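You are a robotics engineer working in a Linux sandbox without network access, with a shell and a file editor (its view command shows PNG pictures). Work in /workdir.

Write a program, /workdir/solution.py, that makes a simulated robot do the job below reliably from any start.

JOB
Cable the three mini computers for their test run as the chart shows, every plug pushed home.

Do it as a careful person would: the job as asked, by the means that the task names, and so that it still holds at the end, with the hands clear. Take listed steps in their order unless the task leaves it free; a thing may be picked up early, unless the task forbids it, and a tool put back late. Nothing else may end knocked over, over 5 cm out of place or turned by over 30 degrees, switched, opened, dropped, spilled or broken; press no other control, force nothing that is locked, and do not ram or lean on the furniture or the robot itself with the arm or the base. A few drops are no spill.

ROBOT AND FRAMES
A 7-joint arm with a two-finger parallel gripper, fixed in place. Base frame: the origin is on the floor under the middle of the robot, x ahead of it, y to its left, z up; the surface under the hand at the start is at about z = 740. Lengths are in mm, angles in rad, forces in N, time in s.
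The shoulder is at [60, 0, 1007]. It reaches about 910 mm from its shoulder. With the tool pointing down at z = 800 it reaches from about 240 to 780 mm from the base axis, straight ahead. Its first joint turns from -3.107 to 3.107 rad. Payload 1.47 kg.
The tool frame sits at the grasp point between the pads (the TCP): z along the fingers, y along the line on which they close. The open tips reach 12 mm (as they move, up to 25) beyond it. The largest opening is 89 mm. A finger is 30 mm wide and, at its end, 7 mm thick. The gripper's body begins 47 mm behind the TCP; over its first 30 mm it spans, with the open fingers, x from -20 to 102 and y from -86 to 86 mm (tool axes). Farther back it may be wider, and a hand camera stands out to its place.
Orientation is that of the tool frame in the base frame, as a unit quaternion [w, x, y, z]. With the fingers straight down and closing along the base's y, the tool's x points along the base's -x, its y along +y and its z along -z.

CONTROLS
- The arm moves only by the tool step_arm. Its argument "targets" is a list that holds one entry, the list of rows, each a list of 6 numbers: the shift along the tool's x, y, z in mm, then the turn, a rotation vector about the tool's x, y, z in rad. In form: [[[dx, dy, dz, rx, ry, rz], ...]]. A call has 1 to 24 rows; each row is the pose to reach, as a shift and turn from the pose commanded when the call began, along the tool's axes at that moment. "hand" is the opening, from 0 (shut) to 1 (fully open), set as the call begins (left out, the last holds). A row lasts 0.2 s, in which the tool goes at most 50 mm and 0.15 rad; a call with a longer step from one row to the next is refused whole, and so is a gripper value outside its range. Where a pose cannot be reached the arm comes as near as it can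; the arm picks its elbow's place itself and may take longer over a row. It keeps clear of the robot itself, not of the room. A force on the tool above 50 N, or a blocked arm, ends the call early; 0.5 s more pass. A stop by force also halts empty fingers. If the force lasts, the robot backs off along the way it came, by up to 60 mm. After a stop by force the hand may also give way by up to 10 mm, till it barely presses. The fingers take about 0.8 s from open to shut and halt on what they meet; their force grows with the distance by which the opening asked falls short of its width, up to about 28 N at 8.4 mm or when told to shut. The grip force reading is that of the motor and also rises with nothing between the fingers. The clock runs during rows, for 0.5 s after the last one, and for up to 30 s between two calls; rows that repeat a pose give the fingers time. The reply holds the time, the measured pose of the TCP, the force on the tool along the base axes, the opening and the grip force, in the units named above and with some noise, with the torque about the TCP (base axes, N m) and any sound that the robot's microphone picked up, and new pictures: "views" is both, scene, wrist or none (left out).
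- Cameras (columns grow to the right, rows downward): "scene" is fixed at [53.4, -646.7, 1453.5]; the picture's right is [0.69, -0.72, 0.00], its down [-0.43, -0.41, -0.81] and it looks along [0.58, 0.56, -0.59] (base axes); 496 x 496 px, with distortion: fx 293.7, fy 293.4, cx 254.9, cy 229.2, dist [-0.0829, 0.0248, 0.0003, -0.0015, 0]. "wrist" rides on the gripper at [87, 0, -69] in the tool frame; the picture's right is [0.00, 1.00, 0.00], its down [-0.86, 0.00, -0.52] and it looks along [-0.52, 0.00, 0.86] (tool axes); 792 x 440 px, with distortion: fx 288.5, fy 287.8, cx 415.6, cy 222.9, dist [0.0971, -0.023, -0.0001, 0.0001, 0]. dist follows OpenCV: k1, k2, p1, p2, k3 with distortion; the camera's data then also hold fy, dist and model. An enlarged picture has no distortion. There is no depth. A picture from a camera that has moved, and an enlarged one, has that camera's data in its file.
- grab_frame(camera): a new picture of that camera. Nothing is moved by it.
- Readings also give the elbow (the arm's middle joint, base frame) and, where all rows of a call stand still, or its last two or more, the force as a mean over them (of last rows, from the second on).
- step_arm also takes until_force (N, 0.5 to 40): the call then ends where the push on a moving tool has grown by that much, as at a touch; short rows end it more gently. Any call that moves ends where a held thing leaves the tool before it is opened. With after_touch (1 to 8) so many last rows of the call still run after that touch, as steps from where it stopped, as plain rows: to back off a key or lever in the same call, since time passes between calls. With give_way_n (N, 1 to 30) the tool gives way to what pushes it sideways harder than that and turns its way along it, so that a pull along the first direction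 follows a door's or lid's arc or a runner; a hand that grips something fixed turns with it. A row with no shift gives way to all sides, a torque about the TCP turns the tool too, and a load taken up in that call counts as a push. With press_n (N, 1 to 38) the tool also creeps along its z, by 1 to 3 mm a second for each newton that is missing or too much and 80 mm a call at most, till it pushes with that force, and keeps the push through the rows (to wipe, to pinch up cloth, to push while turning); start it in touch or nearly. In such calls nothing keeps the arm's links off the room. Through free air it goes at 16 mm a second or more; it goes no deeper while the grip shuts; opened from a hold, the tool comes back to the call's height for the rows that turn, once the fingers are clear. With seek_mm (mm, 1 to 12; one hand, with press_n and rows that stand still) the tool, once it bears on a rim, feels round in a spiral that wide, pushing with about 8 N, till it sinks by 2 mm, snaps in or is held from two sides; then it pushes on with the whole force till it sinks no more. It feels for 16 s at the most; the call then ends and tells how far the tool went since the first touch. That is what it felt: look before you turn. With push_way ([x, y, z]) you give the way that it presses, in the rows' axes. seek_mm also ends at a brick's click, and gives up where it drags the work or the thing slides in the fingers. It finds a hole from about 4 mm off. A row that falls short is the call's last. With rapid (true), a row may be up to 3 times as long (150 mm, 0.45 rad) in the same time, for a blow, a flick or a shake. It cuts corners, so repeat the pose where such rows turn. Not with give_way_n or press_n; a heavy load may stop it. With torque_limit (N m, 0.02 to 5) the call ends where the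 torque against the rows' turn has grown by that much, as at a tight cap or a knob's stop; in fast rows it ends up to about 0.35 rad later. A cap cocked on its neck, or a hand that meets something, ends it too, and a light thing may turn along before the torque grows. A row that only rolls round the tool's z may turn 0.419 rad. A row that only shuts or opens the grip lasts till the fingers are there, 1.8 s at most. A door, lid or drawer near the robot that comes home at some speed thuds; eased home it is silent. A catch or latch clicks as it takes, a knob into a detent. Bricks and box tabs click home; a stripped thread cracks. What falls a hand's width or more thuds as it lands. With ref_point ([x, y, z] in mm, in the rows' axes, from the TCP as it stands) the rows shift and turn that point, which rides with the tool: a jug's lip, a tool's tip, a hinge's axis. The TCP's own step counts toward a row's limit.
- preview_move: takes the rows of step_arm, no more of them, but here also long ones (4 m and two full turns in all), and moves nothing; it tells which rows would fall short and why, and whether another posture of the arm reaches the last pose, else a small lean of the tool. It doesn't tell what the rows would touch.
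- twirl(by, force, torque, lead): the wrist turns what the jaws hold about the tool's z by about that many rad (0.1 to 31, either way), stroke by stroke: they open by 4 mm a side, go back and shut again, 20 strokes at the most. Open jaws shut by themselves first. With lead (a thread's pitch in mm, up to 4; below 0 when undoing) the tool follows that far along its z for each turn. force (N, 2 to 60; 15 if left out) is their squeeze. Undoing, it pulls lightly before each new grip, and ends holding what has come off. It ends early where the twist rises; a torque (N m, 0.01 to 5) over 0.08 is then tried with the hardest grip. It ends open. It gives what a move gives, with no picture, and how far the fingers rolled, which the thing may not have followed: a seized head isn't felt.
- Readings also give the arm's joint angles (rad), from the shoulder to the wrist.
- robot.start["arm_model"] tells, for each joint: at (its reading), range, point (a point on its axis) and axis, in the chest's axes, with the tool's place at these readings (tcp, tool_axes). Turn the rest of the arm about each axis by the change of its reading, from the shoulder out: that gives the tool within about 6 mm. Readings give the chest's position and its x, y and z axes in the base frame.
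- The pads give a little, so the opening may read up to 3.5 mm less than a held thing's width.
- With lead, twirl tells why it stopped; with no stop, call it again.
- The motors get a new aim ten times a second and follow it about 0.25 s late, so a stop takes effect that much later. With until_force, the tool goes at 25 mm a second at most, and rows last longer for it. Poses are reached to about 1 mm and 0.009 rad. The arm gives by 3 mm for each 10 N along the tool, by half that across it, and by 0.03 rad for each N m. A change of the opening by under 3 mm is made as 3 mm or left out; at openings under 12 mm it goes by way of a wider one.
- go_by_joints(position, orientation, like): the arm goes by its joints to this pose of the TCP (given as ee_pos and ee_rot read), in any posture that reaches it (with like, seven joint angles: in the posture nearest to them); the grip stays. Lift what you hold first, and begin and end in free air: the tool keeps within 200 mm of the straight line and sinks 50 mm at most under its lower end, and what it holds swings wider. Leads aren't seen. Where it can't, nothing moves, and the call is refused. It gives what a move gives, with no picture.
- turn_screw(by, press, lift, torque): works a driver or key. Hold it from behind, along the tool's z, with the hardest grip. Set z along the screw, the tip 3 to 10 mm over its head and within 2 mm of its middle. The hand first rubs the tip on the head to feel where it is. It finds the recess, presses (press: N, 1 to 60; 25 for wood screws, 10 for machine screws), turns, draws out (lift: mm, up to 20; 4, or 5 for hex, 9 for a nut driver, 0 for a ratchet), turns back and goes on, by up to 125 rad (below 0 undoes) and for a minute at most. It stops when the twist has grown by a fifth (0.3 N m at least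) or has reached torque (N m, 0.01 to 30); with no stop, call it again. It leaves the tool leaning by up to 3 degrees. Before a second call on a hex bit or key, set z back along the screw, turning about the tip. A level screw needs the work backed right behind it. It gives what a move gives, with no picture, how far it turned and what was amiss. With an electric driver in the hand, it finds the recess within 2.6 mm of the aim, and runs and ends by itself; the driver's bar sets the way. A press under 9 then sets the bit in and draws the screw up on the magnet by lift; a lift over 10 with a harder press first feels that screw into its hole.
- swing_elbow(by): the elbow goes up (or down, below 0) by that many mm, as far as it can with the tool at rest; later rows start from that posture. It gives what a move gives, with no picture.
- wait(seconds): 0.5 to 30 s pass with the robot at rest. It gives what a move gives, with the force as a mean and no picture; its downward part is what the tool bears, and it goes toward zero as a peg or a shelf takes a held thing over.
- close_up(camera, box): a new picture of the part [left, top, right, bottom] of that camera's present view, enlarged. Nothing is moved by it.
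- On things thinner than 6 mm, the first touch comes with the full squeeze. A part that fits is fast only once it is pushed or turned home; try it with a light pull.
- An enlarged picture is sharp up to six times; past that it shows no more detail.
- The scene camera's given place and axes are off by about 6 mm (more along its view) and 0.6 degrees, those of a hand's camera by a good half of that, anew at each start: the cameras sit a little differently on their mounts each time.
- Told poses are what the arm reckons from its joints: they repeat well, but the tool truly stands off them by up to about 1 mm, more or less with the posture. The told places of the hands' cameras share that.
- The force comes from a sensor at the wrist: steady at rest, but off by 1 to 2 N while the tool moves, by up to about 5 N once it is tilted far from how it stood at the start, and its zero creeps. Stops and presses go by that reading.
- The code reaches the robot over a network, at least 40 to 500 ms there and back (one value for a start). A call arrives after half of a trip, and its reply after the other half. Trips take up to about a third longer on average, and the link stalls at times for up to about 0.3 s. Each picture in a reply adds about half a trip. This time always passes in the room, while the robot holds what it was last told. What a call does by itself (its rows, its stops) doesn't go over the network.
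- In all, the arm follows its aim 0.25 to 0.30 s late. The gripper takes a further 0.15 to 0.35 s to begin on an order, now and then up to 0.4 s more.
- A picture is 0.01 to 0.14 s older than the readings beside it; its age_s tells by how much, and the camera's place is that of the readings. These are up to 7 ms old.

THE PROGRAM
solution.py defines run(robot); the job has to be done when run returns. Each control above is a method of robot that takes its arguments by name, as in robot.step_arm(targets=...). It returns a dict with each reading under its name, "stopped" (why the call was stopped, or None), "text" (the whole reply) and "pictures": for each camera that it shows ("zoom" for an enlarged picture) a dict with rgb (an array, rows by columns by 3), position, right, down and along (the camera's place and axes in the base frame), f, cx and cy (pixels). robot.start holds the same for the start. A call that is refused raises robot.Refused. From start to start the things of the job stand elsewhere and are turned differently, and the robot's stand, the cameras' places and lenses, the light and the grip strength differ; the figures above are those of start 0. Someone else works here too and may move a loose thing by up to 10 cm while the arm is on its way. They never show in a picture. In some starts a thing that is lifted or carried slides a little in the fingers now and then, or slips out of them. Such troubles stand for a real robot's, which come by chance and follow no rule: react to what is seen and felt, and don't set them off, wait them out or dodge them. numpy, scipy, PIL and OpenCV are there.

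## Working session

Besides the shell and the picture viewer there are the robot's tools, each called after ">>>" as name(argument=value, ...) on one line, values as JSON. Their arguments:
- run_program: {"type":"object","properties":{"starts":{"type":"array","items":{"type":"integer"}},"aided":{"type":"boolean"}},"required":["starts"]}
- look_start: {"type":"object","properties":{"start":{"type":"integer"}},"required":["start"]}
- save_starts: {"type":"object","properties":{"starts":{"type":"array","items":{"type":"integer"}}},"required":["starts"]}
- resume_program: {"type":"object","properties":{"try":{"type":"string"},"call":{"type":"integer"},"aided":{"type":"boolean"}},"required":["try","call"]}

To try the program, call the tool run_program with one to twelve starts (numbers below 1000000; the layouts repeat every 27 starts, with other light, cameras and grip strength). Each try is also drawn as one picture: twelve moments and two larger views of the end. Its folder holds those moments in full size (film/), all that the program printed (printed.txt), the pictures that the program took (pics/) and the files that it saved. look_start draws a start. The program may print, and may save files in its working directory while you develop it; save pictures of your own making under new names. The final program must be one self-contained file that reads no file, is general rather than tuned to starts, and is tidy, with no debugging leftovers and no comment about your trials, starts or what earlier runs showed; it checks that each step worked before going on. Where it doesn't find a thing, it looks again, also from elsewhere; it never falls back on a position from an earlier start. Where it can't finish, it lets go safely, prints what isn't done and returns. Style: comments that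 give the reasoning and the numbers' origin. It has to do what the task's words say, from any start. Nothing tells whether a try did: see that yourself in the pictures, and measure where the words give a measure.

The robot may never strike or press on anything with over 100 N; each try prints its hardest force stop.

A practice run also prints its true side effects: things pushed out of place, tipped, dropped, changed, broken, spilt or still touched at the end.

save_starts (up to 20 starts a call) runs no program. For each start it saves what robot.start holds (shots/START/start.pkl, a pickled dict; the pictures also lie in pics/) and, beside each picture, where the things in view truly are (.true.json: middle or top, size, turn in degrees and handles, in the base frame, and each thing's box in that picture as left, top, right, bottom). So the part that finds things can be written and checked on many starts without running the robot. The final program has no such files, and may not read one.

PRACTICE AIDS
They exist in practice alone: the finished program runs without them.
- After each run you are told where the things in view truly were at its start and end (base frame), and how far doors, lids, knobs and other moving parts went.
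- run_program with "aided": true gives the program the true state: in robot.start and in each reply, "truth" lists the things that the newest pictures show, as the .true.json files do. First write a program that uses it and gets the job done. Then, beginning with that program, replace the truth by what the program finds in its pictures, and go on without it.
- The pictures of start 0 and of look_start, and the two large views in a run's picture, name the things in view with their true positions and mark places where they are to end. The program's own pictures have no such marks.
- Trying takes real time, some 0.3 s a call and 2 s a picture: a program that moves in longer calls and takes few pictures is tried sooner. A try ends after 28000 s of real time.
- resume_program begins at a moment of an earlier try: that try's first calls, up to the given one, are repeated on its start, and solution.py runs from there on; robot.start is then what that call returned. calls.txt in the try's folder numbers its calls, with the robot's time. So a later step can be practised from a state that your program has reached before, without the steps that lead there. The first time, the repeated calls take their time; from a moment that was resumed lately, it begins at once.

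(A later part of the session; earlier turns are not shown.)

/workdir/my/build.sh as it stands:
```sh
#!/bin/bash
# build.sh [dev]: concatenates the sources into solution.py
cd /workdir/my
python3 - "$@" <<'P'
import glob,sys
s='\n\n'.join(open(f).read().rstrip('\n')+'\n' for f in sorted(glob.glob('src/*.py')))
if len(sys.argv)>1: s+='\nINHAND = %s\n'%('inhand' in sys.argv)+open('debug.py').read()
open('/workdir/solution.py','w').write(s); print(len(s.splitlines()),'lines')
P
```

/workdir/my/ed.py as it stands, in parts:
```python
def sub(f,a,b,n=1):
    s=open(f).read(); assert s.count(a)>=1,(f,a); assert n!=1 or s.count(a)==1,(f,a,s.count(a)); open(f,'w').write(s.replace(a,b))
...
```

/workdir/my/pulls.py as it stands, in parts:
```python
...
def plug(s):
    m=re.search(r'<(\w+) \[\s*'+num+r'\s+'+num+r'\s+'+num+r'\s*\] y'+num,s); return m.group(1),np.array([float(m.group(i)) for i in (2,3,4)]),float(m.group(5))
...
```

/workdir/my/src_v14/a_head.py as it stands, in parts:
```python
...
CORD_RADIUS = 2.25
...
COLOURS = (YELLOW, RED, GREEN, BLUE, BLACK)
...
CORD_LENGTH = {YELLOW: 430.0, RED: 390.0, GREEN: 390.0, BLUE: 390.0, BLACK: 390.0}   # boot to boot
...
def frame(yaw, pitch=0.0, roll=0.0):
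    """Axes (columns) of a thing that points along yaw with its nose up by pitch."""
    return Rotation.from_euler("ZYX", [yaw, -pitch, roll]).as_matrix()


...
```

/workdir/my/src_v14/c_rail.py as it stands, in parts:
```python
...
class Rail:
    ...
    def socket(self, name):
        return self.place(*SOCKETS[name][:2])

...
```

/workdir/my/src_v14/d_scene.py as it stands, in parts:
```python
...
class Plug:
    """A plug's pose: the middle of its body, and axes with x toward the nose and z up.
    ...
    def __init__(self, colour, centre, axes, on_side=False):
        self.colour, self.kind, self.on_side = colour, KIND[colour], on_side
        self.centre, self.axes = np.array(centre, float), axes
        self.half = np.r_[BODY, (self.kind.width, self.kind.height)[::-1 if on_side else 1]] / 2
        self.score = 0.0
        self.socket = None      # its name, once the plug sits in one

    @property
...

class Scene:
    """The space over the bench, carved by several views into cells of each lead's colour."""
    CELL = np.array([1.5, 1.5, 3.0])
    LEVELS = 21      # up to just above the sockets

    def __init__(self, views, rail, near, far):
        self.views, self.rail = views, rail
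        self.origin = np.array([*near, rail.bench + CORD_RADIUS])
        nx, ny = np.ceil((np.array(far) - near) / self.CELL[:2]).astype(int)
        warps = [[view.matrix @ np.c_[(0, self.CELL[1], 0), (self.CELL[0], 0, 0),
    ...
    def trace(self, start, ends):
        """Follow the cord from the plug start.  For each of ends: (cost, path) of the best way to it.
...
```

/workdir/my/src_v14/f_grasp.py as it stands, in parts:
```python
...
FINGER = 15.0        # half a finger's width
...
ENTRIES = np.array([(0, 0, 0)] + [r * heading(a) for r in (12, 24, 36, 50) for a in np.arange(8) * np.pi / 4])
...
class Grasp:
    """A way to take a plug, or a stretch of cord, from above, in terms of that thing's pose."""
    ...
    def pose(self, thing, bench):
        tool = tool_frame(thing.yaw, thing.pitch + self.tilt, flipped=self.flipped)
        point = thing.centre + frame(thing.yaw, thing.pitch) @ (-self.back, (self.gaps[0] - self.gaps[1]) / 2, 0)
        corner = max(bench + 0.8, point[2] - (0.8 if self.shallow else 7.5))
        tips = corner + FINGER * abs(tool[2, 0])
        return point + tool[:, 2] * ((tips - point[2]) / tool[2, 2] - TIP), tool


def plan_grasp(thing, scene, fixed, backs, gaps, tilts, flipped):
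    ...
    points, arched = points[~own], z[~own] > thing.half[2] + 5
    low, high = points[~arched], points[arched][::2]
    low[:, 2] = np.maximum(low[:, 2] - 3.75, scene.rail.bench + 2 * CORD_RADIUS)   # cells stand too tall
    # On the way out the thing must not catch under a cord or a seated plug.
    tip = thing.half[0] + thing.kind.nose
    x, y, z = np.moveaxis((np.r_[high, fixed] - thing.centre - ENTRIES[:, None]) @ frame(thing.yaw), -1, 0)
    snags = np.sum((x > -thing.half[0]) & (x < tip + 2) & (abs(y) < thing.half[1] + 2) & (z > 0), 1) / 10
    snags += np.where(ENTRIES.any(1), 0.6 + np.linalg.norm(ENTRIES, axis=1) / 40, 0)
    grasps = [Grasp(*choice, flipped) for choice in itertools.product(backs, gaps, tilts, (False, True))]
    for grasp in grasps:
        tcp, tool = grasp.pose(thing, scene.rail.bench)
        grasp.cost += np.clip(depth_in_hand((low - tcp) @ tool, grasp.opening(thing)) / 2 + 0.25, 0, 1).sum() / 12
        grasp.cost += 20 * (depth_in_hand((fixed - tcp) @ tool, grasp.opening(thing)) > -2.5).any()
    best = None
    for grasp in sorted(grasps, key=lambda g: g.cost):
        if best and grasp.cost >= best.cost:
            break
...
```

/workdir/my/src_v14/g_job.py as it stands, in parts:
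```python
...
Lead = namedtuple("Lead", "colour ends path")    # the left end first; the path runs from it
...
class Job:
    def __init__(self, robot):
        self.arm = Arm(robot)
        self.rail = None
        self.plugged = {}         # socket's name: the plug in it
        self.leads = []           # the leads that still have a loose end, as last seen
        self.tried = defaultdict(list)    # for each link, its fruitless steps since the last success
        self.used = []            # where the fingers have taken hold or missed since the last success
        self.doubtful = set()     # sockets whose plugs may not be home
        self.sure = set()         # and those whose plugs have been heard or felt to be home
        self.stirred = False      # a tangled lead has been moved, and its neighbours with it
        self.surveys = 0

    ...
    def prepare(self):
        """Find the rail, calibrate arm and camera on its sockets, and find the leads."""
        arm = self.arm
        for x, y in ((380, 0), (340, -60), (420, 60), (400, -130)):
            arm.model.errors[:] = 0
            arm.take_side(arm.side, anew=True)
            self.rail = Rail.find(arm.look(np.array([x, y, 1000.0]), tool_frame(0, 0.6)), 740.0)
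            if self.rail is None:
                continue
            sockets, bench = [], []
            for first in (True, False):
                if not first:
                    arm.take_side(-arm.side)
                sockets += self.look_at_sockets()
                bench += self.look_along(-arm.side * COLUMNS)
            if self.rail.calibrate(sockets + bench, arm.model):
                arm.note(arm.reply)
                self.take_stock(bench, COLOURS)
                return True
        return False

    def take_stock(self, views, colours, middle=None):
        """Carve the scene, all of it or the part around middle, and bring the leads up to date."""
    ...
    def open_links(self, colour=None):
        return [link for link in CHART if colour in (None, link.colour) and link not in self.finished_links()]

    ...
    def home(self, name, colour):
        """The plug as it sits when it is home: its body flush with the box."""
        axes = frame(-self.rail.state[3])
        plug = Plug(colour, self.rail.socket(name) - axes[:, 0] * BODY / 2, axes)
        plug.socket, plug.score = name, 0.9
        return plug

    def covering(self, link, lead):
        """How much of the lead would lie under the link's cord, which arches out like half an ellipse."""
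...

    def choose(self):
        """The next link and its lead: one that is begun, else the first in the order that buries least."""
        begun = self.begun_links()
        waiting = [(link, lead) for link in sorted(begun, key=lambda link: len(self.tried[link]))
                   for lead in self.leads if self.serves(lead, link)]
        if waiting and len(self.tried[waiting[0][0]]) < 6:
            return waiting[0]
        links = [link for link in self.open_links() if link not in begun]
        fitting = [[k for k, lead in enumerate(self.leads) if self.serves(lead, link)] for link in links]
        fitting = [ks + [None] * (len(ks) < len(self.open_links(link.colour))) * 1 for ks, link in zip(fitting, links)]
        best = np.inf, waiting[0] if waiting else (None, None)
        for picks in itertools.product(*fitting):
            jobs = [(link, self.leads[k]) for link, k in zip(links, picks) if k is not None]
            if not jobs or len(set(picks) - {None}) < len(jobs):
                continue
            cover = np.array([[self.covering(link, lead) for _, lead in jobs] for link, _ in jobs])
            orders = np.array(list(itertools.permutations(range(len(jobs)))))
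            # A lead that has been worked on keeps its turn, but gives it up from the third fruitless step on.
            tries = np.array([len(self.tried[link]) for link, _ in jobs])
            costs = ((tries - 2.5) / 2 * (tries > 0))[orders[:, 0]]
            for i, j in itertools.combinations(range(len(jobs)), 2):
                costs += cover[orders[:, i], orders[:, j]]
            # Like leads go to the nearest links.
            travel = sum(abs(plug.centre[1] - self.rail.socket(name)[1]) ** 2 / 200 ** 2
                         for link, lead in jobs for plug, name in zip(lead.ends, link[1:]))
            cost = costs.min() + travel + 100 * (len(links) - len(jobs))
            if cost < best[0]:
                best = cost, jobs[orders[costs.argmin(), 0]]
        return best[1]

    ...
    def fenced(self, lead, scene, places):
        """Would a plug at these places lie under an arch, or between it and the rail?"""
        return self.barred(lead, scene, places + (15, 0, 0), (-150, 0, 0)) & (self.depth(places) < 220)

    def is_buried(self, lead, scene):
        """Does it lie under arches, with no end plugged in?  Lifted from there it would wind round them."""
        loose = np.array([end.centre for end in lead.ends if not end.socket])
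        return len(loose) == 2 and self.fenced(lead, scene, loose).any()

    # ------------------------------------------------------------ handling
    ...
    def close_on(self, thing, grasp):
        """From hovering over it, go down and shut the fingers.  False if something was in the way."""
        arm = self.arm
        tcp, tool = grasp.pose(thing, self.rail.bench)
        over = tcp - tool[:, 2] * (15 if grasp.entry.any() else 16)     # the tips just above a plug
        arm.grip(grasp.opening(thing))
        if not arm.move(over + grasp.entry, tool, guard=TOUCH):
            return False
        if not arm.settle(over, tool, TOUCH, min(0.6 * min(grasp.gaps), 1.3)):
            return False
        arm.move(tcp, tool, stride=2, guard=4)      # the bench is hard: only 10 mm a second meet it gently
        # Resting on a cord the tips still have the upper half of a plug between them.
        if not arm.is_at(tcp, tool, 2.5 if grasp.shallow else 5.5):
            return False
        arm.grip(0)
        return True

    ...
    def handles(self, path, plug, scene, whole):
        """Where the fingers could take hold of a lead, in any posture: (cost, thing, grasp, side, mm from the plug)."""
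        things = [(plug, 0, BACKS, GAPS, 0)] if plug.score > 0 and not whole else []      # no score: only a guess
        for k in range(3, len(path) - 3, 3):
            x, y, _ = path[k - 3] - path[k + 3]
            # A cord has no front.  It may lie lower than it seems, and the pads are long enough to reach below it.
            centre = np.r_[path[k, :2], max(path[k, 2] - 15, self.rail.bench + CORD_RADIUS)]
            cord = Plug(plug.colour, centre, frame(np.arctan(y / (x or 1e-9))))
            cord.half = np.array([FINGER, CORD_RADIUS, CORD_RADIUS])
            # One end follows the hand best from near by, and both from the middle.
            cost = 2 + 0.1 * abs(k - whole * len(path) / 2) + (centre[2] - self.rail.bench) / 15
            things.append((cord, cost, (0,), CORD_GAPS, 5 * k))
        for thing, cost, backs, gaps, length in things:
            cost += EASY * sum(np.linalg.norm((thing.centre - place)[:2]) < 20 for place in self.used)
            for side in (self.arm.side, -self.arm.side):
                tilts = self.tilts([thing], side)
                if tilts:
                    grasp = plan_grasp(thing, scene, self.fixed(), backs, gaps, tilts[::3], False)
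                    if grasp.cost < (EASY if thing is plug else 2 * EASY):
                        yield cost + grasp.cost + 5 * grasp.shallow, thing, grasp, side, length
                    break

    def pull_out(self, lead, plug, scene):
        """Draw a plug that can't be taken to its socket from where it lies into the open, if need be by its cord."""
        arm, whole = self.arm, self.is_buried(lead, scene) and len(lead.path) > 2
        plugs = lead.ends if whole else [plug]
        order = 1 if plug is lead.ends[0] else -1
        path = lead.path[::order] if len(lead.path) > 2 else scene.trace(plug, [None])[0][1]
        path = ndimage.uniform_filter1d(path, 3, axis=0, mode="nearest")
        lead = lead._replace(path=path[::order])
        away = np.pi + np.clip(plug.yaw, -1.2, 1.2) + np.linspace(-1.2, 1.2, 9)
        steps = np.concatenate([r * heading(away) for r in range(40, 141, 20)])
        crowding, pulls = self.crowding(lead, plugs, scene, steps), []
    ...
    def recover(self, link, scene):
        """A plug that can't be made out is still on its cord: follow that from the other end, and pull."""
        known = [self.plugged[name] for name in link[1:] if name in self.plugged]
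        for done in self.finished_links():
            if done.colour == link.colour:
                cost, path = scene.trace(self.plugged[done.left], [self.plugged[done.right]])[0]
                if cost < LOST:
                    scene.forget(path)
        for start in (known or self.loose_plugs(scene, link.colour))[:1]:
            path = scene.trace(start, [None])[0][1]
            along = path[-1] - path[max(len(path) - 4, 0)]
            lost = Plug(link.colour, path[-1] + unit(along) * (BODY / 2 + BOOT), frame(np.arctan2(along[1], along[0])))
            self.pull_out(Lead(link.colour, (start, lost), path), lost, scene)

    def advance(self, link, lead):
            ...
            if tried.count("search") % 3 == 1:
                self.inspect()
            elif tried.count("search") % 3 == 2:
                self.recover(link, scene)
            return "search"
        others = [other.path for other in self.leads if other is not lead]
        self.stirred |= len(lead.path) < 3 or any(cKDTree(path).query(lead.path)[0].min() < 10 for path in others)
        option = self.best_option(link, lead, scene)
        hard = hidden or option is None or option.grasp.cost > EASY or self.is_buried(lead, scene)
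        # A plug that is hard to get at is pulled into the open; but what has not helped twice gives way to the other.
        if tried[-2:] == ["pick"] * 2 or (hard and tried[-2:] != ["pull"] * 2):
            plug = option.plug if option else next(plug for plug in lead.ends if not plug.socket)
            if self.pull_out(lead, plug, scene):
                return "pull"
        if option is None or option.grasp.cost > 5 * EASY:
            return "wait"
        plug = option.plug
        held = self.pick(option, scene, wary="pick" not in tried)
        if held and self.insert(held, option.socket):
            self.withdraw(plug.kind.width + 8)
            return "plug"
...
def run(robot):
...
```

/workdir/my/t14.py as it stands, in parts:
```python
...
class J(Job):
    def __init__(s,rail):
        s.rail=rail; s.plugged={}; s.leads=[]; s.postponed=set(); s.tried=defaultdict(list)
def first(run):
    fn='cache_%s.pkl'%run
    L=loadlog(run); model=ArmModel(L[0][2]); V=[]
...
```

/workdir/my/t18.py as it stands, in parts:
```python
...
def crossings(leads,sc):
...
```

```bash
cd /workdir/my; python3 - <<'E'
import glob,re,collections
C=collections.Counter()
for d in sorted(glob.glob('/workdir/runs/0[23]*_start*')):
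    if d.split('/')[-1][:3]<'027': continue
    try: f=open(d+'/trace.txt')
    except: continue
    for l in f:
        m=re.match(r'take\(<(\w+) \[ *([-\d.]+) +([-\d.]+) +([-\d.]+) *\] y(\S+) p(\S+) r(\S+) s0.00 >, <grasp (.*?) e\[(.*?)\]>\) -> (\S+)',l)
        if m:
            e=any(abs(float(v))>0 for v in m[9].split()); C[('raised' if float(m[4])>744 else 'low','entry' if e else 'straight', 'FAIL' if m[10]=='None' else 'ok')]+=1
for k in sorted(C): print(k,C[k])
E
cd /workdir/runs; for r in 035_start102 035_start129 035_start156 027_start75 033_start91 032_start79; do echo == $r; grep -E "^(insert|pull_out)" $r/trace.txt | sed -E 's/^insert\(\(<(\w+).*\), ([A-Z0-9 ]+)\) -> (\w).*/\2:\3/; s/^pull_out\(Lead\(<(\w+).*/pull-\1/' | tr '\n' ',' | cut -c1-600; echo; tail -1 $r/printed.txt | cut -c1-40; done
```

```text
('low', 'entry', 'FAIL') 28
('low', 'entry', 'ok') 36
('low', 'straight', 'FAIL') 5
('low', 'straight', 'ok') 142
('raised', 'entry', 'FAIL') 39
('raised', 'entry', 'ok') 9
('raised', 'straight', 'ok') 14
== 035_start102
RED NET:T,NETWORK 1:T,pull-green,GREEN NET:T,NETWORK 2:T,BLUE NET:T,pull-blue,pull-blue,NETWORK 3:F,NETWORK 3:F,pull-yellow,MONITOR VIDEO:T,pull-yellow,pull-yellow,pull-yellow,HUB A:T,RED 12V:T,HUB B:T,GREEN 12V:T,pull-black,HUB C:T,BLUE 12V:T,pull-blue,pull-yellow,NETWORK 3:F,pull-yellow,pull-blue,pull-yellow,pull-blue,pull-yellow,pull-blue,GREEN VIDEO:F,pull-blue,pull-yellow,pull-blue,GREEN VIDEO:T,pull-yellow,GREEN VIDEO:T,pull-blue,pull-blue,pull-blue,pull-blue,pull-blue,pull-blue,pull-blue,pull-blue,pull-blue,pull-blue,pull-blue,pull-blue,NETWORK 3:F,pull-blue,NETWORK 3:F,pull-blue,pull-b

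calls 1554 clock 10686.0 survey_all@98 p
== 035_start129
RED NET:T,NETWORK 1:T,pull-green,GREEN NET:T,NETWORK 2:T,BLUE NET:T,pull-blue,pull-blue,pull-yellow,MONITOR VIDEO:T,pull-yellow,pull-yellow,pull-yellow,HUB A:T,RED 12V:T,pull-black,HUB C:T,BLUE 12V:T,HUB B:T,GREEN 12V:T,pull-yellow,pull-blue,pull-yellow,NETWORK 3:T,pull-yellow,pull-yellow,pull-yellow,pull-yellow,GREEN VIDEO:T,

calls 1016 clock 3183.5 survey_all@97 pu
== 035_start156
RED NET:T,NETWORK 1:T,pull-green,GREEN NET:T,NETWORK 2:T,pull-blue,pull-blue,BLUE NET:T,pull-blue,pull-blue,pull-blue,NETWORK 3:F,NETWORK 3:F,pull-yellow,MONITOR VIDEO:T,GREEN VIDEO:T,HUB A:T,RED 12V:T,pull-black,HUB C:T,BLUE 12V:T,HUB B:T,GREEN 12V:T,pull-blue,pull-blue,NETWORK 3:T,

calls 902 clock 2515.0 survey_all@101 pu
== 027_start75
RED NET:T,NETWORK 1:T,GREEN NET:T,NETWORK 2:T,BLUE NET:T,pull-blue,pull-blue,NETWORK 3:F,NETWORK 3:T,pull-yellow,MONITOR VIDEO:T,GREEN VIDEO:T,HUB A:T,RED 12V:T,HUB B:T,GREEN 12V:T,HUB C:T,BLUE 12V:T,

calls 742 clock 1812.4 survey_all@106 su
== 033_start91
NETWORK 1:T,RED NET:T,NETWORK 2:T,GREEN NET:T,BLUE NET:T,NETWORK 3:T,MONITOR VIDEO:T,GREEN VIDEO:T,pull-black,HUB A:T,RED 12V:T,HUB B:T,GREEN 12V:T,HUB C:T,pull-black,BLUE 12V:T,

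calls 543 clock 1396.3 survey_all@93 sur
== 032_start79
NETWORK 1:T,RED NET:T,pull-green,pull-green,NETWORK 2:T,GREEN NET:T,NETWORK 3:T,BLUE NET:T,pull-yellow,pull-yellow,MONITOR VIDEO:T,GREEN VIDEO:T,pull-black,pull-black,HUB A:F,pull-black,HUB B:T,GREEN 12V:T,HUB C:T,BLUE 12V:T,pull-black,pull-black,pull-black,HUB A:T,pull-black,pull-black,RED 12V:T,

calls 905 clock 2749.7 survey_all@97 pul
```

```bash
cd /workdir/my; python3 - <<'E'
import glob,re,collections,numpy as np
C=collections.Counter()
for d in sorted(glob.glob('/workdir/runs/0[23]*_start*')):
    if d.split('/')[-1][:3]<'027': continue
    try: ls=open(d+'/trace.txt').read().splitlines()
    except: continue
    for i,l in enumerate(ls):
        m=re.match(r'take\(<(\w+) \[ *([-\d.]+) +([-\d.]+) +([-\d.]+) *\] y(\S+) p(\S+) r(\S+) s(\S+) \S*>, <grasp (.*?) e\[(.*?)\]>\) -> (\S+)',l)
        if not m: continue
        e=np.array(m[10].split(),float); cord=m[8]=='0.00'
        if not e.any() and not cord:
            C['plug straight',m[11]=='None']+=1; continue
        if not cord: C['plug entry',m[11]=='None']+=1; continue
        if float(m[4])>744 or not e.any(): continue
        j=i-1
        while "'hand': 1.0" not in ls[j]: j-=1
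        seq=ls[j+1:i]; shut=[s for s in seq if "'hand': 0.0" in s or "float64(0.0)" in s]
        op=re.search(r'op (\S+)',shut[0])[1] if shut else '-'
        yaw=np.radians(float(m[5])); al=e@[np.cos(yaw),np.sin(yaw)]; ac=e@[-np.sin(yaw),np.cos(yaw)]
        kind='ok' if m[11]!='None' else ('blocked' if not shut else 'empty' if float(op)<2 else 'thick')
        C['along' if abs(ac)<8 else 'across',kind]+=1
        if kind!='ok': print(d[-13:],re.search(r'#(\d+)',ls[j])[1],m[1],m[2],m[3],'al %.0f ac %.0f'%(al,ac),m[9][:5],kind,op)
for k in sorted(C): print(k,C[k])
E
```

```text
s/027_start73 203 red 463.9 78.6 al -9 ac 34 c0.5  blocked -
/032_start166 207 blue 438.1 87.4 al -7 ac -23 c1.4  blocked -
/032_start166 234 blue 444.7 114.2 al -2 ac 11 c2.7  empty 0.0
/032_start166 944 blue 563.1 -46. al -3 ac -24 c1.5  thick 2.3
s/032_start79 847 black 421.4 -182.3 al -10 ac -49 c2.6  empty 0.0
s/032_start81 491 black 526.1 -343.7 al -7 ac 23 c0.5  thick 2.1
/033_start193 822 black 471. 57.3 al -11 ac -34 c0.9  empty 0.0
/035_start102 506 yellow 519.9 141.6 al -8 ac 23 c0.7  empty 0.0
/035_start102 570 yellow 545.4 127.7 al 3 ac 24 c0.7  empty 0.0
/035_start102 795 yellow 564.3 123.5 al -16 ac 18 c0.2  empty 1.2
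/035_start127 208 red 478.5 141.4 al -19 ac 31 c0.5  empty 0.0
/035_start127 226 red 490. 123.2 al -29 ac 22 c0.8  blocked -
/035_start129 549 yellow 554.9 121.2 al -15 ac 32 c0.6  empty 0.0
/035_start129 778 yellow 560.8 120.1 al -17 ac 31 c0.8  empty 0.0
/035_start156 217 blue 492.8 20.3 al 3 ac -24 c0.3  empty 0.0
/035_start156 365 blue 537.9 -91.2 al 3 ac 24 c0.2  empty 0.0
/035_start220 179 blue 522.9 24.4 al -10 ac 34 c1.4  empty 0.3
/035_start220 317 black 432.2 192.7 al -11 ac 22 c2.9  empty 0.9
/035_start220 359 black 493.1 113.1 al 2 ac -36 c2.1  empty 0.0
/035_start220 699 black 503.5 82. al -2 ac 36 c1.2  empty 0.0
/035_start220 1581 black 465.8 119. al -2 ac 36 c1.7  blocked -
/035_start247 904 blue 543. -53.4 al 6 ac 10 c0.6  blocked -
/035_start274 274 blue 566.9 -15.6 al -36 ac 35 c3.2  thick 18.8
/035_start274 338 blue 537.9 -15.5 al 15 ac -19 c1.5  empty 0.0
/036_start220 381 green 563.7 175.1 al -16 ac 32 c1.8  blocked -
/036_start247 202 black 494.4 68.1 al -3 ac 24 c0.4  empty 0.0
/036_start274 205 green 545.7 123.6 al 9 ac 34 c1.3  empty 0.0
/036_start274 291 green 544.9 148. al -11 ac 22 c0.2  empty 0.0
('across', 'blocked') 6
('across', 'empty') 19
('across', 'ok') 29
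('across', 'thick') 3
('along', 'ok') 7
('plug entry', False) 201
('plug entry', True) 41
('plug straight', False) 413
('plug straight', True) 24
```

```bash
cd /workdir/my; cat ed.py; cp -r src src_v15; cat > e1.py <<'E'
exec(open('ed.py').read())
sub(D,'''        self.score = 0.0
        self.socket = None ''','''        self.score = 0.0
        self.dip = 0.0          # how much lower than it seems it may lie
        self.socket = None ''')
sub(D,'''class Scene:
''','''def crossings(one, other):
    """How often two paths cross, seen from above."""
    def straddles(a, b):
        sides = np.cross(np.diff(a, axis=0)[:, None], b - a[:-1, None])[..., 2] > 0
        return sides[:, 1:] != sides[:, :-1]

    one, other = (ndimage.uniform_filter1d(path, 3, axis=0, mode="nearest") for path in (one, other))
    return np.sum(straddles(one, other) & straddles(other, one).T)


class Scene:
''')
sub(F,"point[2] - (0.8 if self.shallow else 7.5))","point[2] - thing.dip - (0.8 if self.shallow else 7.5))")
sub(F,'''    grasps = [Grasp(''','''    if thing.dip:       # coming from the side, the fingers may push a cord away
        snags += np.minimum(abs(ENTRIES @ thing.axes[:, 1]) / 6, 2)
    grasps = [Grasp(''')
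sub(G,'''        over = tcp - tool[:, 2] * (15 if grasp.entry.any() else 16)     # the tips just above a plug
''','''        dip = min(thing.dip, thing.centre[2] - self.rail.bench)
        over = tcp - tool[:, 2] * (dip + (15 if grasp.entry.any() else 16))     # the tips just above it
''')
sub(G,'''            # A cord has no front.  It may lie lower than it seems, and the pads are long enough to reach below it.
            centre = np.r_[path[k, :2], max(path[k, 2] - 15, self.rail.bench + CORD_RADIUS)]
            cord = Plug(plug.colour, centre, frame(np.arctan(y / (x or 1e-9))))
            cord.half = np.array([FINGER, CORD_RADIUS, CORD_RADIUS])
            # One end follows the hand best from near by, and both from the middle.
            cost = 2 + 0.1 * abs(k - whole * len(path) / 2) + (centre[2] - self.rail.bench) / 15
''','''            # A cord has no front.  It may lie lower than it seems, and the pads are long enough to reach below it.
            cord = Plug(plug.colour, path[k], frame(np.arctan(y / (x or 1e-9))))
            cord.half, cord.dip = np.array([FINGER, CORD_RADIUS, CORD_RADIUS]), 15.0
            # One end follows the hand best from near by, and both from the middle.
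            cost = 2 + 0.1 * abs(k - whole * len(path) / 2) + (path[k, 2] - self.rail.bench) / 25
''')
sub(G,'''        self.stirred = False      # a tangled''','''        self.woven = set()        # links whose leads are woven into each other
        self.stirred = False      # a tangled''')
sub(G,'''                self.take_stock(bench, COLOURS)
                return True
''','''                self.take_stock(bench, COLOURS)
                self.find_weaves()
                return True
''')
sub(G,'''    def choose(self):
''','''    def is_tight(self, link):
        """Has its cord less than 100 mm to spare?  Two bends and a turn round another cord take that much."""
        return CORD_LENGTH[link.colour] - np.linalg.norm(self.rail.socket(link.left) - self.rail.socket(link.right)) < 100

    def find_weaves(self):
        """Two folded leads that merely overlap cross twice.  Four crossings hold them together."""
        leads = sorted(self.leads, key=lambda lead: -lead.path[:, 1].mean())
        jobs = [job for colour in COLOURS
                for job in zip(self.open_links(colour), (lead for lead in leads if lead.colour == colour))]
        for (a, one), (b, other) in itertools.combinations(jobs, 2):
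            if (self.is_tight(a) or self.is_tight(b)) and crossings(one.path, other.path) >= 4:
                self.woven |= {a, b}

    def rank(self, link):
        """Woven leads go first, while there is room.  The last of them has the longest way round, so it needs slack."""
        return 2 if link not in self.woven else 1 - self.is_tight(link)

    def choose(self):
''')
sub(G,'''            cover = np.array([[self.covering(link, lead) for _, lead in jobs] for link, _ in jobs])
''','''            cover = np.array([[self.covering(link, lead) + 3 * (self.rank(link) > self.rank(later))
                               for later, lead in jobs] for link, _ in jobs])
''')
sub(G,'''    def is_buried(self, lead, scene):
        """Does it lie under arches, with no end plugged in?  Lifted from there it would wind round them."""
        loose = np.array([end.centre for end in lead.ends if not end.socket])
        return len(loose) == 2 and self.fenced(lead, scene, loose).any()
''','''    def is_buried(self, link, lead, scene):
        """Does it lie under arches, with no end plugged in?  Lifted from there it would wind round them.

        A woven lead cannot be drawn out instead: its plugs would jam in the weave.
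        """
        loose = np.array([end.centre for end in lead.ends if not end.socket])
        return len(loose) == 2 and link not in self.woven and self.fenced(lead, scene, loose).any()
''')
sub(G,"def pull_out(self, lead, plug, scene):","def pull_out(self, link, lead, plug, scene):")
sub(G,"self.arm, self.is_buried(lead, scene) and","self.arm, self.is_buried(link, lead, scene) and")
sub(G,"self.pull_out(Lead(link.colour","self.pull_out(link, Lead(link.colour")
sub(G,"or self.is_buried(lead, scene)","or self.is_buried(link, lead, scene)")
sub(G,"self.pull_out(lead, plug, scene)","self.pull_out(link, lead, plug, scene)")
E
python3 e1.py; sed -i 's/s.postponed=set();/s.woven=set();/' t14.py; cat > t20.py <<'E'
from t14 import *
from multiprocessing import Pool
def one(run):
    j,sc=first(run); j.find_weaves(); order=[]
    w=sorted(l.left for l in j.woven)
    while j.woven and j.leads:
        link,lead=j.choose(); order.append(link.left); j.leads.remove(lead) if False else None
        j.leads=[l for l in j.leads if l is not lead]
        for n in link[1:]: j.plugged[n]=j.home(n,link.colour)
    return int(run.split('start')[1])%27,run,w,order
if __name__=='__main__':
    runs=[os.path.basename(d) for d in sorted(glob.glob('/workdir/runs/0[123]*_start*')) if os.path.basename(d)[:3] in('011','013','014','022','023','024','027','032','033','035') and os.path.exists(d+'/log.pkl')]
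    R=sorted(Pool(4).map(one,runs,1))
    for r in R:
        if r[2] or r[0] in (4,21): print(r)
    print(len(R))
E
timeout 560 python3 t20.py
```

```text
def sub(f,a,b,n=1):
    s=open(f).read(); assert s.count(a)>=1,(f,a); assert n!=1 or s.count(a)==1,(f,a,s.count(a)); open(f,'w').write(s.replace(a,b))
def between(f,a,b,new):
    s=open(f).read(); i=s.index(a); j=s.index(b,i) if b else len(s); open(f,'w').write(s[:i]+new+s[j:])
A,B,R,D,E,F,G=['/workdir/my/src/%s.py'%n for n in 'a_head b_view c_rail d_scene e_arm f_grasp g_job'.split()]
(4, '022_start58', ['NETWORK 2', 'NETWORK 3', 'RED 12V'], ['NETWORK 3', 'RED 12V', 'NETWORK 2', 'MONITOR VIDEO', 'NETWORK 1', 'GREEN 12V', 'BLUE 12V'])
(4, '023_start85', ['NETWORK 3', 'RED 12V'], ['NETWORK 3', 'RED 12V', 'NETWORK 1', 'NETWORK 2', 'MONITOR VIDEO', 'GREEN 12V', 'BLUE 12V'])
(4, '024_start112', ['NETWORK 2', 'NETWORK 3', 'RED 12V'], ['NETWORK 3', 'RED 12V', 'NETWORK 2', 'MONITOR VIDEO', 'NETWORK 1', 'GREEN 12V', 'BLUE 12V'])
(4, '024_start139', ['NETWORK 2', 'NETWORK 3', 'RED 12V'], ['NETWORK 3', 'RED 12V', 'NETWORK 2', 'MONITOR VIDEO', 'NETWORK 1', 'GREEN 12V', 'BLUE 12V'])
(4, '032_start166', ['NETWORK 2', 'NETWORK 3', 'RED 12V'], ['NETWORK 3', 'RED 12V', 'NETWORK 2', 'MONITOR VIDEO', 'NETWORK 1', 'GREEN 12V', 'BLUE 12V'])
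(4, '033_start193', ['NETWORK 2', 'NETWORK 3', 'RED 12V'], ['NETWORK 3', 'RED 12V', 'NETWORK 2', 'MONITOR VIDEO', 'NETWORK 1', 'GREEN 12V', 'BLUE 12V'])
(4, '035_start220', ['NETWORK 3', 'RED 12V'], ['NETWORK 3', 'RED 12V', 'NETWORK 1', 'NETWORK 2', 'MONITOR VIDEO', 'GREEN 12V', 'BLUE 12V'])
(4, '035_start247', ['NETWORK 2', 'NETWORK 3', 'RED 12V'], ['NETWORK 3', 'RED 12V', 'NETWORK 2', 'MONITOR VIDEO', 'NETWORK 1', 'GREEN 12V', 'BLUE 12V'])
(4, '035_start274', ['NETWORK 2', 'NETWORK 3', 'RED 12V'], ['NETWORK 3', 'RED 12V', 'NETWORK 2', 'MONITOR VIDEO', 'NETWORK 1', 'GREEN 12V', 'BLUE 12V'])
(21, '014_start48', ['MONITOR VIDEO', 'NETWORK 1', 'NETWORK 2', 'NETWORK 3'], ['NETWORK 3', 'MONITOR VIDEO', 'NETWORK 1', 'NETWORK 2', 'RED 12V', 'GREEN 12V', 'BLUE 12V'])
(21, '027_start75', ['MONITOR VIDEO', 'NETWORK 1', 'NETWORK 2', 'NETWORK 3'], ['NETWORK 3', 'MONITOR VIDEO', 'NETWORK 1', 'NETWORK 2', 'RED 12V', 'GREEN 12V', 'BLUE 12V'])
(21, '035_start102', ['MONITOR VIDEO', 'NETWORK 1', 'NETWORK 2', 'NETWORK 3'], ['NETWORK 3', 'MONITOR VIDEO', 'NETWORK 1', 'NETWORK 2', 'RED 12V', 'GREEN 12V', 'BLUE 12V'])
(21, '035_start129', ['MONITOR VIDEO', 'NETWORK 1', 'NETWORK 2', 'NETWORK 3'], ['NETWORK 3', 'MONITOR VIDEO', 'NETWORK 1', 'NETWORK 2', 'RED 12V', 'GREEN 12V', 'BLUE 12V'])
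(21, '035_start156', ['MONITOR VIDEO', 'NETWORK 1', 'NETWORK 2', 'NETWORK 3'], ['NETWORK 3', 'MONITOR VIDEO', 'NETWORK 1', 'NETWORK 2', 'RED 12V', 'GREEN 12V', 'BLUE 12V'])
80
```

```bash
cd /workdir/my; cat > e1.py <<'E'
exec(open('ed.py').read())
sub(G,'''        for (a, one), (b, other) in itertools.combinations(jobs, 2):
            if (self.is_tight(a) or self.is_tight(b)) and crossings(one.path, other.path) >= 4:
                self.woven |= {a, b}
''','''        pairs = [(crossings(one.path, other.path), {a, b}) for (a, one), (b, other) in itertools.combinations(jobs, 2)]
        for count, links in sorted(pairs, key=lambda pair: -pair[0]):
            # Leads with cord to spare reach their sockets all the same.  A third one across a weave is part of it.
            if (count >= 4 and any(map(self.is_tight, links))) or (count >= 2 and links & self.woven):
                self.woven |= links
''')
E
python3 e1.py; timeout 560 python3 t20.py | cut -c1-150; ./build.sh dev; echo "STEPS=36" >> ../solution.py
```

```text
(4, '022_start58', ['NETWORK 2', 'NETWORK 3', 'RED 12V'], ['NETWORK 3', 'RED 12V', 'NETWORK 2', 'MONITOR VIDEO', 'NETWORK 1', 'GREEN 12V', 'BLUE 12V']
(4, '023_start85', ['NETWORK 2', 'NETWORK 3', 'RED 12V'], ['NETWORK 3', 'RED 12V', 'NETWORK 2', 'MONITOR VIDEO', 'NETWORK 1', 'GREEN 12V', 'BLUE 12V']
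(4, '024_start112', ['NETWORK 2', 'NETWORK 3', 'RED 12V'], ['NETWORK 3', 'RED 12V', 'NETWORK 2', 'MONITOR VIDEO', 'NETWORK 1', 'GREEN 12V', 'BLUE 12V'
(4, '024_start139', ['NETWORK 2', 'NETWORK 3', 'RED 12V'], ['NETWORK 3', 'RED 12V', 'NETWORK 2', 'MONITOR VIDEO', 'NETWORK 1', 'GREEN 12V', 'BLUE 12V'
(4, '032_start166', ['NETWORK 2', 'NETWORK 3', 'RED 12V'], ['NETWORK 3', 'RED 12V', 'NETWORK 2', 'MONITOR VIDEO', 'NETWORK 1', 'GREEN 12V', 'BLUE 12V'
(4, '033_start193', ['NETWORK 2', 'NETWORK 3', 'RED 12V'], ['NETWORK 3', 'RED 12V', 'NETWORK 2', 'MONITOR VIDEO', 'NETWORK 1', 'GREEN 12V', 'BLUE 12V'
(4, '035_start220', ['NETWORK 2', 'NETWORK 3', 'RED 12V'], ['NETWORK 3', 'RED 12V', 'NETWORK 2', 'MONITOR VIDEO', 'NETWORK 1', 'GREEN 12V', 'BLUE 12V'
(4, '035_start247', ['NETWORK 2', 'NETWORK 3', 'RED 12V'], ['NETWORK 3', 'RED 12V', 'NETWORK 2', 'MONITOR VIDEO', 'NETWORK 1', 'GREEN 12V', 'BLUE 12V'
(4, '035_start274', ['NETWORK 2', 'NETWORK 3', 'RED 12V'], ['NETWORK 3', 'RED 12V', 'NETWORK 2', 'MONITOR VIDEO', 'NETWORK 1', 'GREEN 12V', 'BLUE 12V'
(21, '014_start48', ['MONITOR VIDEO', 'NETWORK 1', 'NETWORK 2', 'NETWORK 3'], ['NETWORK 3', 'MONITOR VIDEO', 'NETWORK 1', 'NETWORK 2', 'RED 12V', 'GRE
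(21, '027_start75', ['MONITOR VIDEO', 'NETWORK 1', 'NETWORK 2', 'NETWORK 3'], ['NETWORK 3', 'MONITOR VIDEO', 'NETWORK 1', 'NETWORK 2', 'RED 12V', 'GRE
(21, '035_start102', ['MONITOR VIDEO', 'NETWORK 1', 'NETWORK 2', 'NETWORK 3'], ['NETWORK 3', 'MONITOR VIDEO', 'NETWORK 1', 'NETWORK 2', 'RED 12V', 'GR
(21, '035_start129', ['MONITOR VIDEO', 'NETWORK 1', 'NETWORK 2', 'NETWORK 3'], ['NETWORK 3', 'MONITOR VIDEO', 'NETWORK 1', 'NETWORK 2', 'RED 12V', 'GR
(21, '035_start156', ['MONITOR VIDEO', 'NETWORK 1', 'NETWORK 2', 'NETWORK 3'], ['NETWORK 3', 'MONITOR VIDEO', 'NETWORK 1', 'NETWORK 2', 'RED 12V', 'GR
80
1823 lines
```

>>> run_program(starts=[220,274,102,156])

```text
start 220: the program ran to its end; ended at 6015 s after 1073 calls; force stops 0; side effects: none; picture: runs/037_start220/film.png
truly, at the start (base frame, mm): yellow video lead middle [402.0, 275.0, 743.0]; yellow video plug middle [522.0, 321.0, 746.0], turned -78.0 degrees; yellow video plug middle [531.0, 280.0, 746.0], turned -78.0 degrees; red network lead middle [320.0, 95.0, 743.0]; red network plug middle [418.0, 165.0, 746.0], turned -64.0 degrees; red network plug middle [436.0, 128.0, 746.0], turned -64.0 degrees; green network lead middle [407.0, -5.0, 748.0]; green network plug middle [503.0, 68.0, 747.0], turned -62.0 degrees; green network plug middle [523.0, 30.0, 746.0], turned -62.0 degrees; blue network lead middle [404.0, -37.0, 746.0]; blue network plug middle [525.0, -26.0, 747.0], turned -94.0 degrees; blue network plug middle [519.0, -54.0, 747.0], turned -87.0 degrees; black power lead middle [394.0, -61.0, 746.0]; black power plug middle [503.0, -110.0, 746.0], turned -124.0 degrees; black power plug middle [478.0, -145.0, 746.0], turned -125.0 degrees; black power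 lead middle [462.0, -282.0, 743.0]
truly, at the end (base frame, mm): yellow video lead middle [540.0, 142.0, 781.0]; yellow video plug middle [615.0, 325.0, 788.0], turned -89.0 degrees; yellow video plug middle [615.0, -41.0, 788.0], turned -91.0 degrees; red network lead middle [507.0, 170.0, 765.0]; red network plug middle [617.0, 248.0, 788.0], turned -90.0 degrees; red network plug middle [617.0, 121.0, 788.0], turned -90.0 degrees; green network lead middle [524.0, 114.0, 769.0]; green network plug middle [616.0, 211.0, 788.0], turned -88.0 degrees; green network plug middle [607.0, 99.0, 752.0], turned 48.0 degrees; blue network lead middle [539.0, 23.0, 761.0]; blue network plug middle [616.0, 175.0, 788.0], turned -88.0 degrees; blue network plug middle [617.0, -132.0, 788.0], turned -92.0 degrees; black power lead middle [417.0, 142.0, 749.0]; black power plug middle [549.0, 88.0, 751.0], turned -123.0 degrees; black power plug middle [473.0, 96.0, 747.0], turned -173.0 degrees; black power lead middle [554.0, -109.0, 774.0]
Not done: NETWORK 2 to GREEN NET
Not done: GREEN 12V to HUB B
calls 1073 clock 6014.8 press_again@75 press_again@121 survey_all@135 pull_out@227 flip@243 pull_out@285 pull_out@305 pull_out@331 survey_all@345 pull_out@363 take-fail@382 pick-fail@382 pull_out@423 pull_out@476 pick-fail@495 insert-fail@544 put_down@549 press_again@637 pull_out@659 survey_all@675 pull_out@692 survey_all@787 pull_out@805 pull_out@833 survey_all@849 survey_all@881 survey_all@923 pull_out@932 recover@932 survey_all@964 survey_all@996 survey_all@1020 survey_all@1052 pull_out@1064 recover@1064 END snaps=11@1064 black:A9,A788,C5

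start 274: the program ran to its end; ended at 2710 s after 997 calls; force stops 0; side effects: none; picture: runs/037_start274/film.png
truly, at the start (base frame, mm): yellow video lead middle [402.0, 275.0, 743.0]; yellow video plug middle [522.0, 321.0, 746.0], turned -78.0 degrees; yellow video plug middle [531.0, 280.0, 746.0], turned -78.0 degrees; red network lead middle [320.0, 95.0, 743.0]; red network plug middle [418.0, 165.0, 746.0], turned -64.0 degrees; red network plug middle [436.0, 128.0, 746.0], turned -64.0 degrees; green network lead middle [407.0, -5.0, 748.0]; green network plug middle [503.0, 68.0, 747.0], turned -62.0 degrees; green network plug middle [523.0, 30.0, 746.0], turned -62.0 degrees; blue network lead middle [404.0, -37.0, 746.0]; blue network plug middle [525.0, -26.0, 747.0], turned -94.0 degrees; blue network plug middle [519.0, -54.0, 747.0], turned -87.0 degrees; black power lead middle [394.0, -61.0, 746.0]; black power plug middle [503.0, -110.0, 746.0], turned -124.0 degrees; black power plug middle [478.0, -145.0, 746.0], turned -125.0 degrees; black power lead middle [462.0, -282.0, 743.0]
truly, at the end (base frame, mm): yellow video lead middle [538.0, 143.0, 788.0]; yellow video plug middle [615.0, 325.0, 788.0], turned -89.0 degrees; yellow video plug middle [615.0, -42.0, 788.0], turned -91.0 degrees; red network lead middle [525.0, 172.0, 775.0]; red network plug middle [617.0, 248.0, 788.0], turned -89.0 degrees; red network plug middle [617.0, 121.0, 788.0], turned -89.0 degrees; green network lead middle [492.0, 97.0, 758.0]; green network plug middle [617.0, 212.0, 788.0], turned 92.0 degrees; green network plug middle [434.0, 52.0, 748.0], turned -120.0 degrees; blue network lead middle [539.0, 19.0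, 766.0]; blue network plug middle [617.0, 175.0, 788.0], turned -88.0 degrees; blue network plug middle [617.0, -132.0, 788.0], turned -92.0 degrees; black power lead middle [513.0, -185.0, 767.0]; black power plug middle [615.0, -78.0, 788.0], turned -90.0 degrees; black power plug middle [615.0, -300.0, 788.0], turned -90.0 degrees; black power lead middle [539.0, -107.0, 772.0]
Not done: NETWORK 2 to GREEN NET
calls 997 clock 2710.4 press_again@72 survey_all@114 pull_out@209 take-fail@227 pull_out@227 pull_out@258 survey_all@272 pull_out@290 survey_all@304 flip@321 press_again@360 insert-fail@375 put_down@380 pull_out@395 insert-fail@412 put_down@417 insert-fail@429 put_down@434 survey_all@448 tip@459 put_down@466 pull_out@466 insert-fail@480 tip@480 put_down@487 pull_out@527 survey_all@582 survey_all@618 survey_all@664 pull_out@676 recover@676 pull_out@693 survey_all@707 flip@755 pull_out@787 flip@813 insert-fail@949 tip@949 put_down@956 tip@969 put_down@976 pull_out@976 survey_all@990 END snaps=13@990 black:A6,B5,C5

start 102: the program ran to its end; ended at 1556 s after 570 calls; force stops 0; side effects: none; picture: runs/037_start102/film.png
truly, at the start (base frame, mm): yellow video lead middle [436.0, 107.0, 743.0]; yellow video plug middle [537.0, 190.0, 746.0], turned -64.0 degrees; yellow video plug middle [556.0, 150.0, 747.0], turned -59.0 degrees; red network lead middle [468.0, 110.0, 746.0]; red network plug middle [587.0, 89.0, 746.0], turned -109.0 degrees; red network plug middle [572.0, 50.0, 747.0], turned -110.0 degrees; green network lead middle [415.0, -65.0, 745.0]; green network plug middle [498.0, 24.0, 746.0], turned -55.0 degrees; green network plug middle [522.0, -10.0, 747.0], turned -51.0 degrees; blue network lead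 middle [414.0, -115.0, 745.0]; blue network plug middle [533.0, -137.0, 746.0], turned -107.0 degrees; blue network plug middle [516.0, -178.0, 747.0], turned -112.0 degrees; black power lead middle [441.0, -204.0, 743.0]; black power plug middle [557.0, -232.0, 746.0], turned -114.0 degrees; black power plug middle [540.0, -271.0, 746.0], turned -114.0 degrees; black power lead middle [361.0, -309.0, 743.0]
truly, at the end (base frame, mm): yellow video lead middle [552.0, 47.0, 772.0]; yellow video plug middle [614.0, 224.0, 788.0], turned -86.0 degrees; yellow video plug middle [615.0, -141.0, 788.0], turned -92.0 degrees; red network lead middle [508.0, 98.0, 763.0]; red network plug middle [617.0, 148.0, 788.0], turned -90.0 degrees; red network plug middle [617.0, 21.0, 788.0], turned -90.0 degrees; green network lead middle [555.0, -14.0, 778.0]; green network plug middle [617.0, 112.0, 788.0], turned -89.0 degrees; green network plug middle [617.0, -105.0, 788.0], turned -91.0 degrees; blue network lead middle [555.0, -66.0, 780.0]; blue network plug middle [616.0, 77.0, 788.0], turned -92.0 degrees; blue network plug middle [617.0, -232.0, 788.0], turned -92.0 degrees; black power lead middle [533.0, -212.0, 774.0]; black power plug middle [615.0, -52.0, 788.0], turned -87.0 degrees; black power plug middle [615.0, -363.0, 788.0], turned -91.0 degrees; black power lead middle [514.0, -289.0, 768.0]
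calls 570 clock 1555.6 survey_all@98 survey_all@170 pull_out@219 pull_out@286 pull_out@301 pull_out@372 survey_all@435 pull_out@453 END snaps=14@561 black:A6,B5,C5

start 156: the program ran to its end; ended at 2728 s after 943 calls; force stops 0; side effects: none; picture: runs/037_start156/film.png
truly, at the start (base frame, mm): yellow video lead middle [436.0, 107.0, 743.0]; yellow video plug middle [537.0, 190.0, 746.0], turned -64.0 degrees; yellow video plug middle [556.0, 150.0, 747.0], turned -59.0 degrees; red network lead middle [468.0, 110.0, 746.0]; red network plug middle [587.0, 89.0, 746.0], turned -109.0 degrees; red network plug middle [572.0, 50.0, 747.0], turned -110.0 degrees; green network lead middle [415.0, -65.0, 745.0]; green network plug middle [498.0, 24.0, 746.0], turned -55.0 degrees; green network plug middle [522.0, -10.0, 747.0], turned -51.0 degrees; blue network lead middle [414.0, -115.0, 745.0]; blue network plug middle [533.0, -137.0, 746.0], turned -107.0 degrees; blue network plug middle [516.0, -178.0, 747.0], turned -112.0 degrees; black power lead middle [441.0, -204.0, 743.0]; black power plug middle [557.0, -232.0, 746.0], turned -114.0 degrees; black power plug middle [540.0, -271.0, 746.0], turned -114.0 degrees; black power lead middle [361.0, -309.0, 743.0]
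truly, at the end (base frame, mm): yellow video lead middle [540.0, 42.0, 775.0]; yellow video plug middle [615.0, 225.0, 788.0], turned -88.0 degrees; yellow video plug middle [615.0, -141.0, 788.0], turned -92.0 degrees; red network lead middle [507.0, 100.0, 764.0]; red network plug middle [617.0, 148.0, 788.0], turned -90.0 degrees; red network plug middle [617.0, 22.0, 788.0], turned -90.0 degrees; green network lead middle [532.0, 4.0, 773.0]; green network plug middle [617.0, 112.0, 788.0], turned 91.0 degrees; green network plug middle [617.0, -105.0, 788.0], turned 89.0 degrees; blue network lead middle [539.0, -78.0, 769.0]; blue network plug middle [616.0, 75.0, 788.0], turned -88.0 degrees; blue network plug middle [617.0, -232.0, 788.0], turned -91.0 degrees; black power lead middle [536.0, -209.0, 779.0]; black power plug middle [615.0, -364.0, 789.0], turned -91.0 degrees; black power lead middle [515.0, -288.0, 766.0]; black power plug middle [615.0, -178.0, 788.0], turned -90.0 degrees
calls 943 clock 2727.9 survey_all@93 survey_all@162 pull_out@210 survey_all@244 survey_all@278 survey_all@320 pull_out@331 recover@331 survey_all@345 survey_all@391 pull_out@408 survey_all@442 survey_all@476 survey_all@520 pull_out@532 recover@532 survey_all@546 pull_out@563 survey_all@577 pull_out@604 survey_all@618 survey_all@695 pull_out@712 survey_all@776 survey_all@841 pull_out@858 take-fail@894 pick-fail@894 pull_out@909 END snaps=14@936 black:A5,B5,C5
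```

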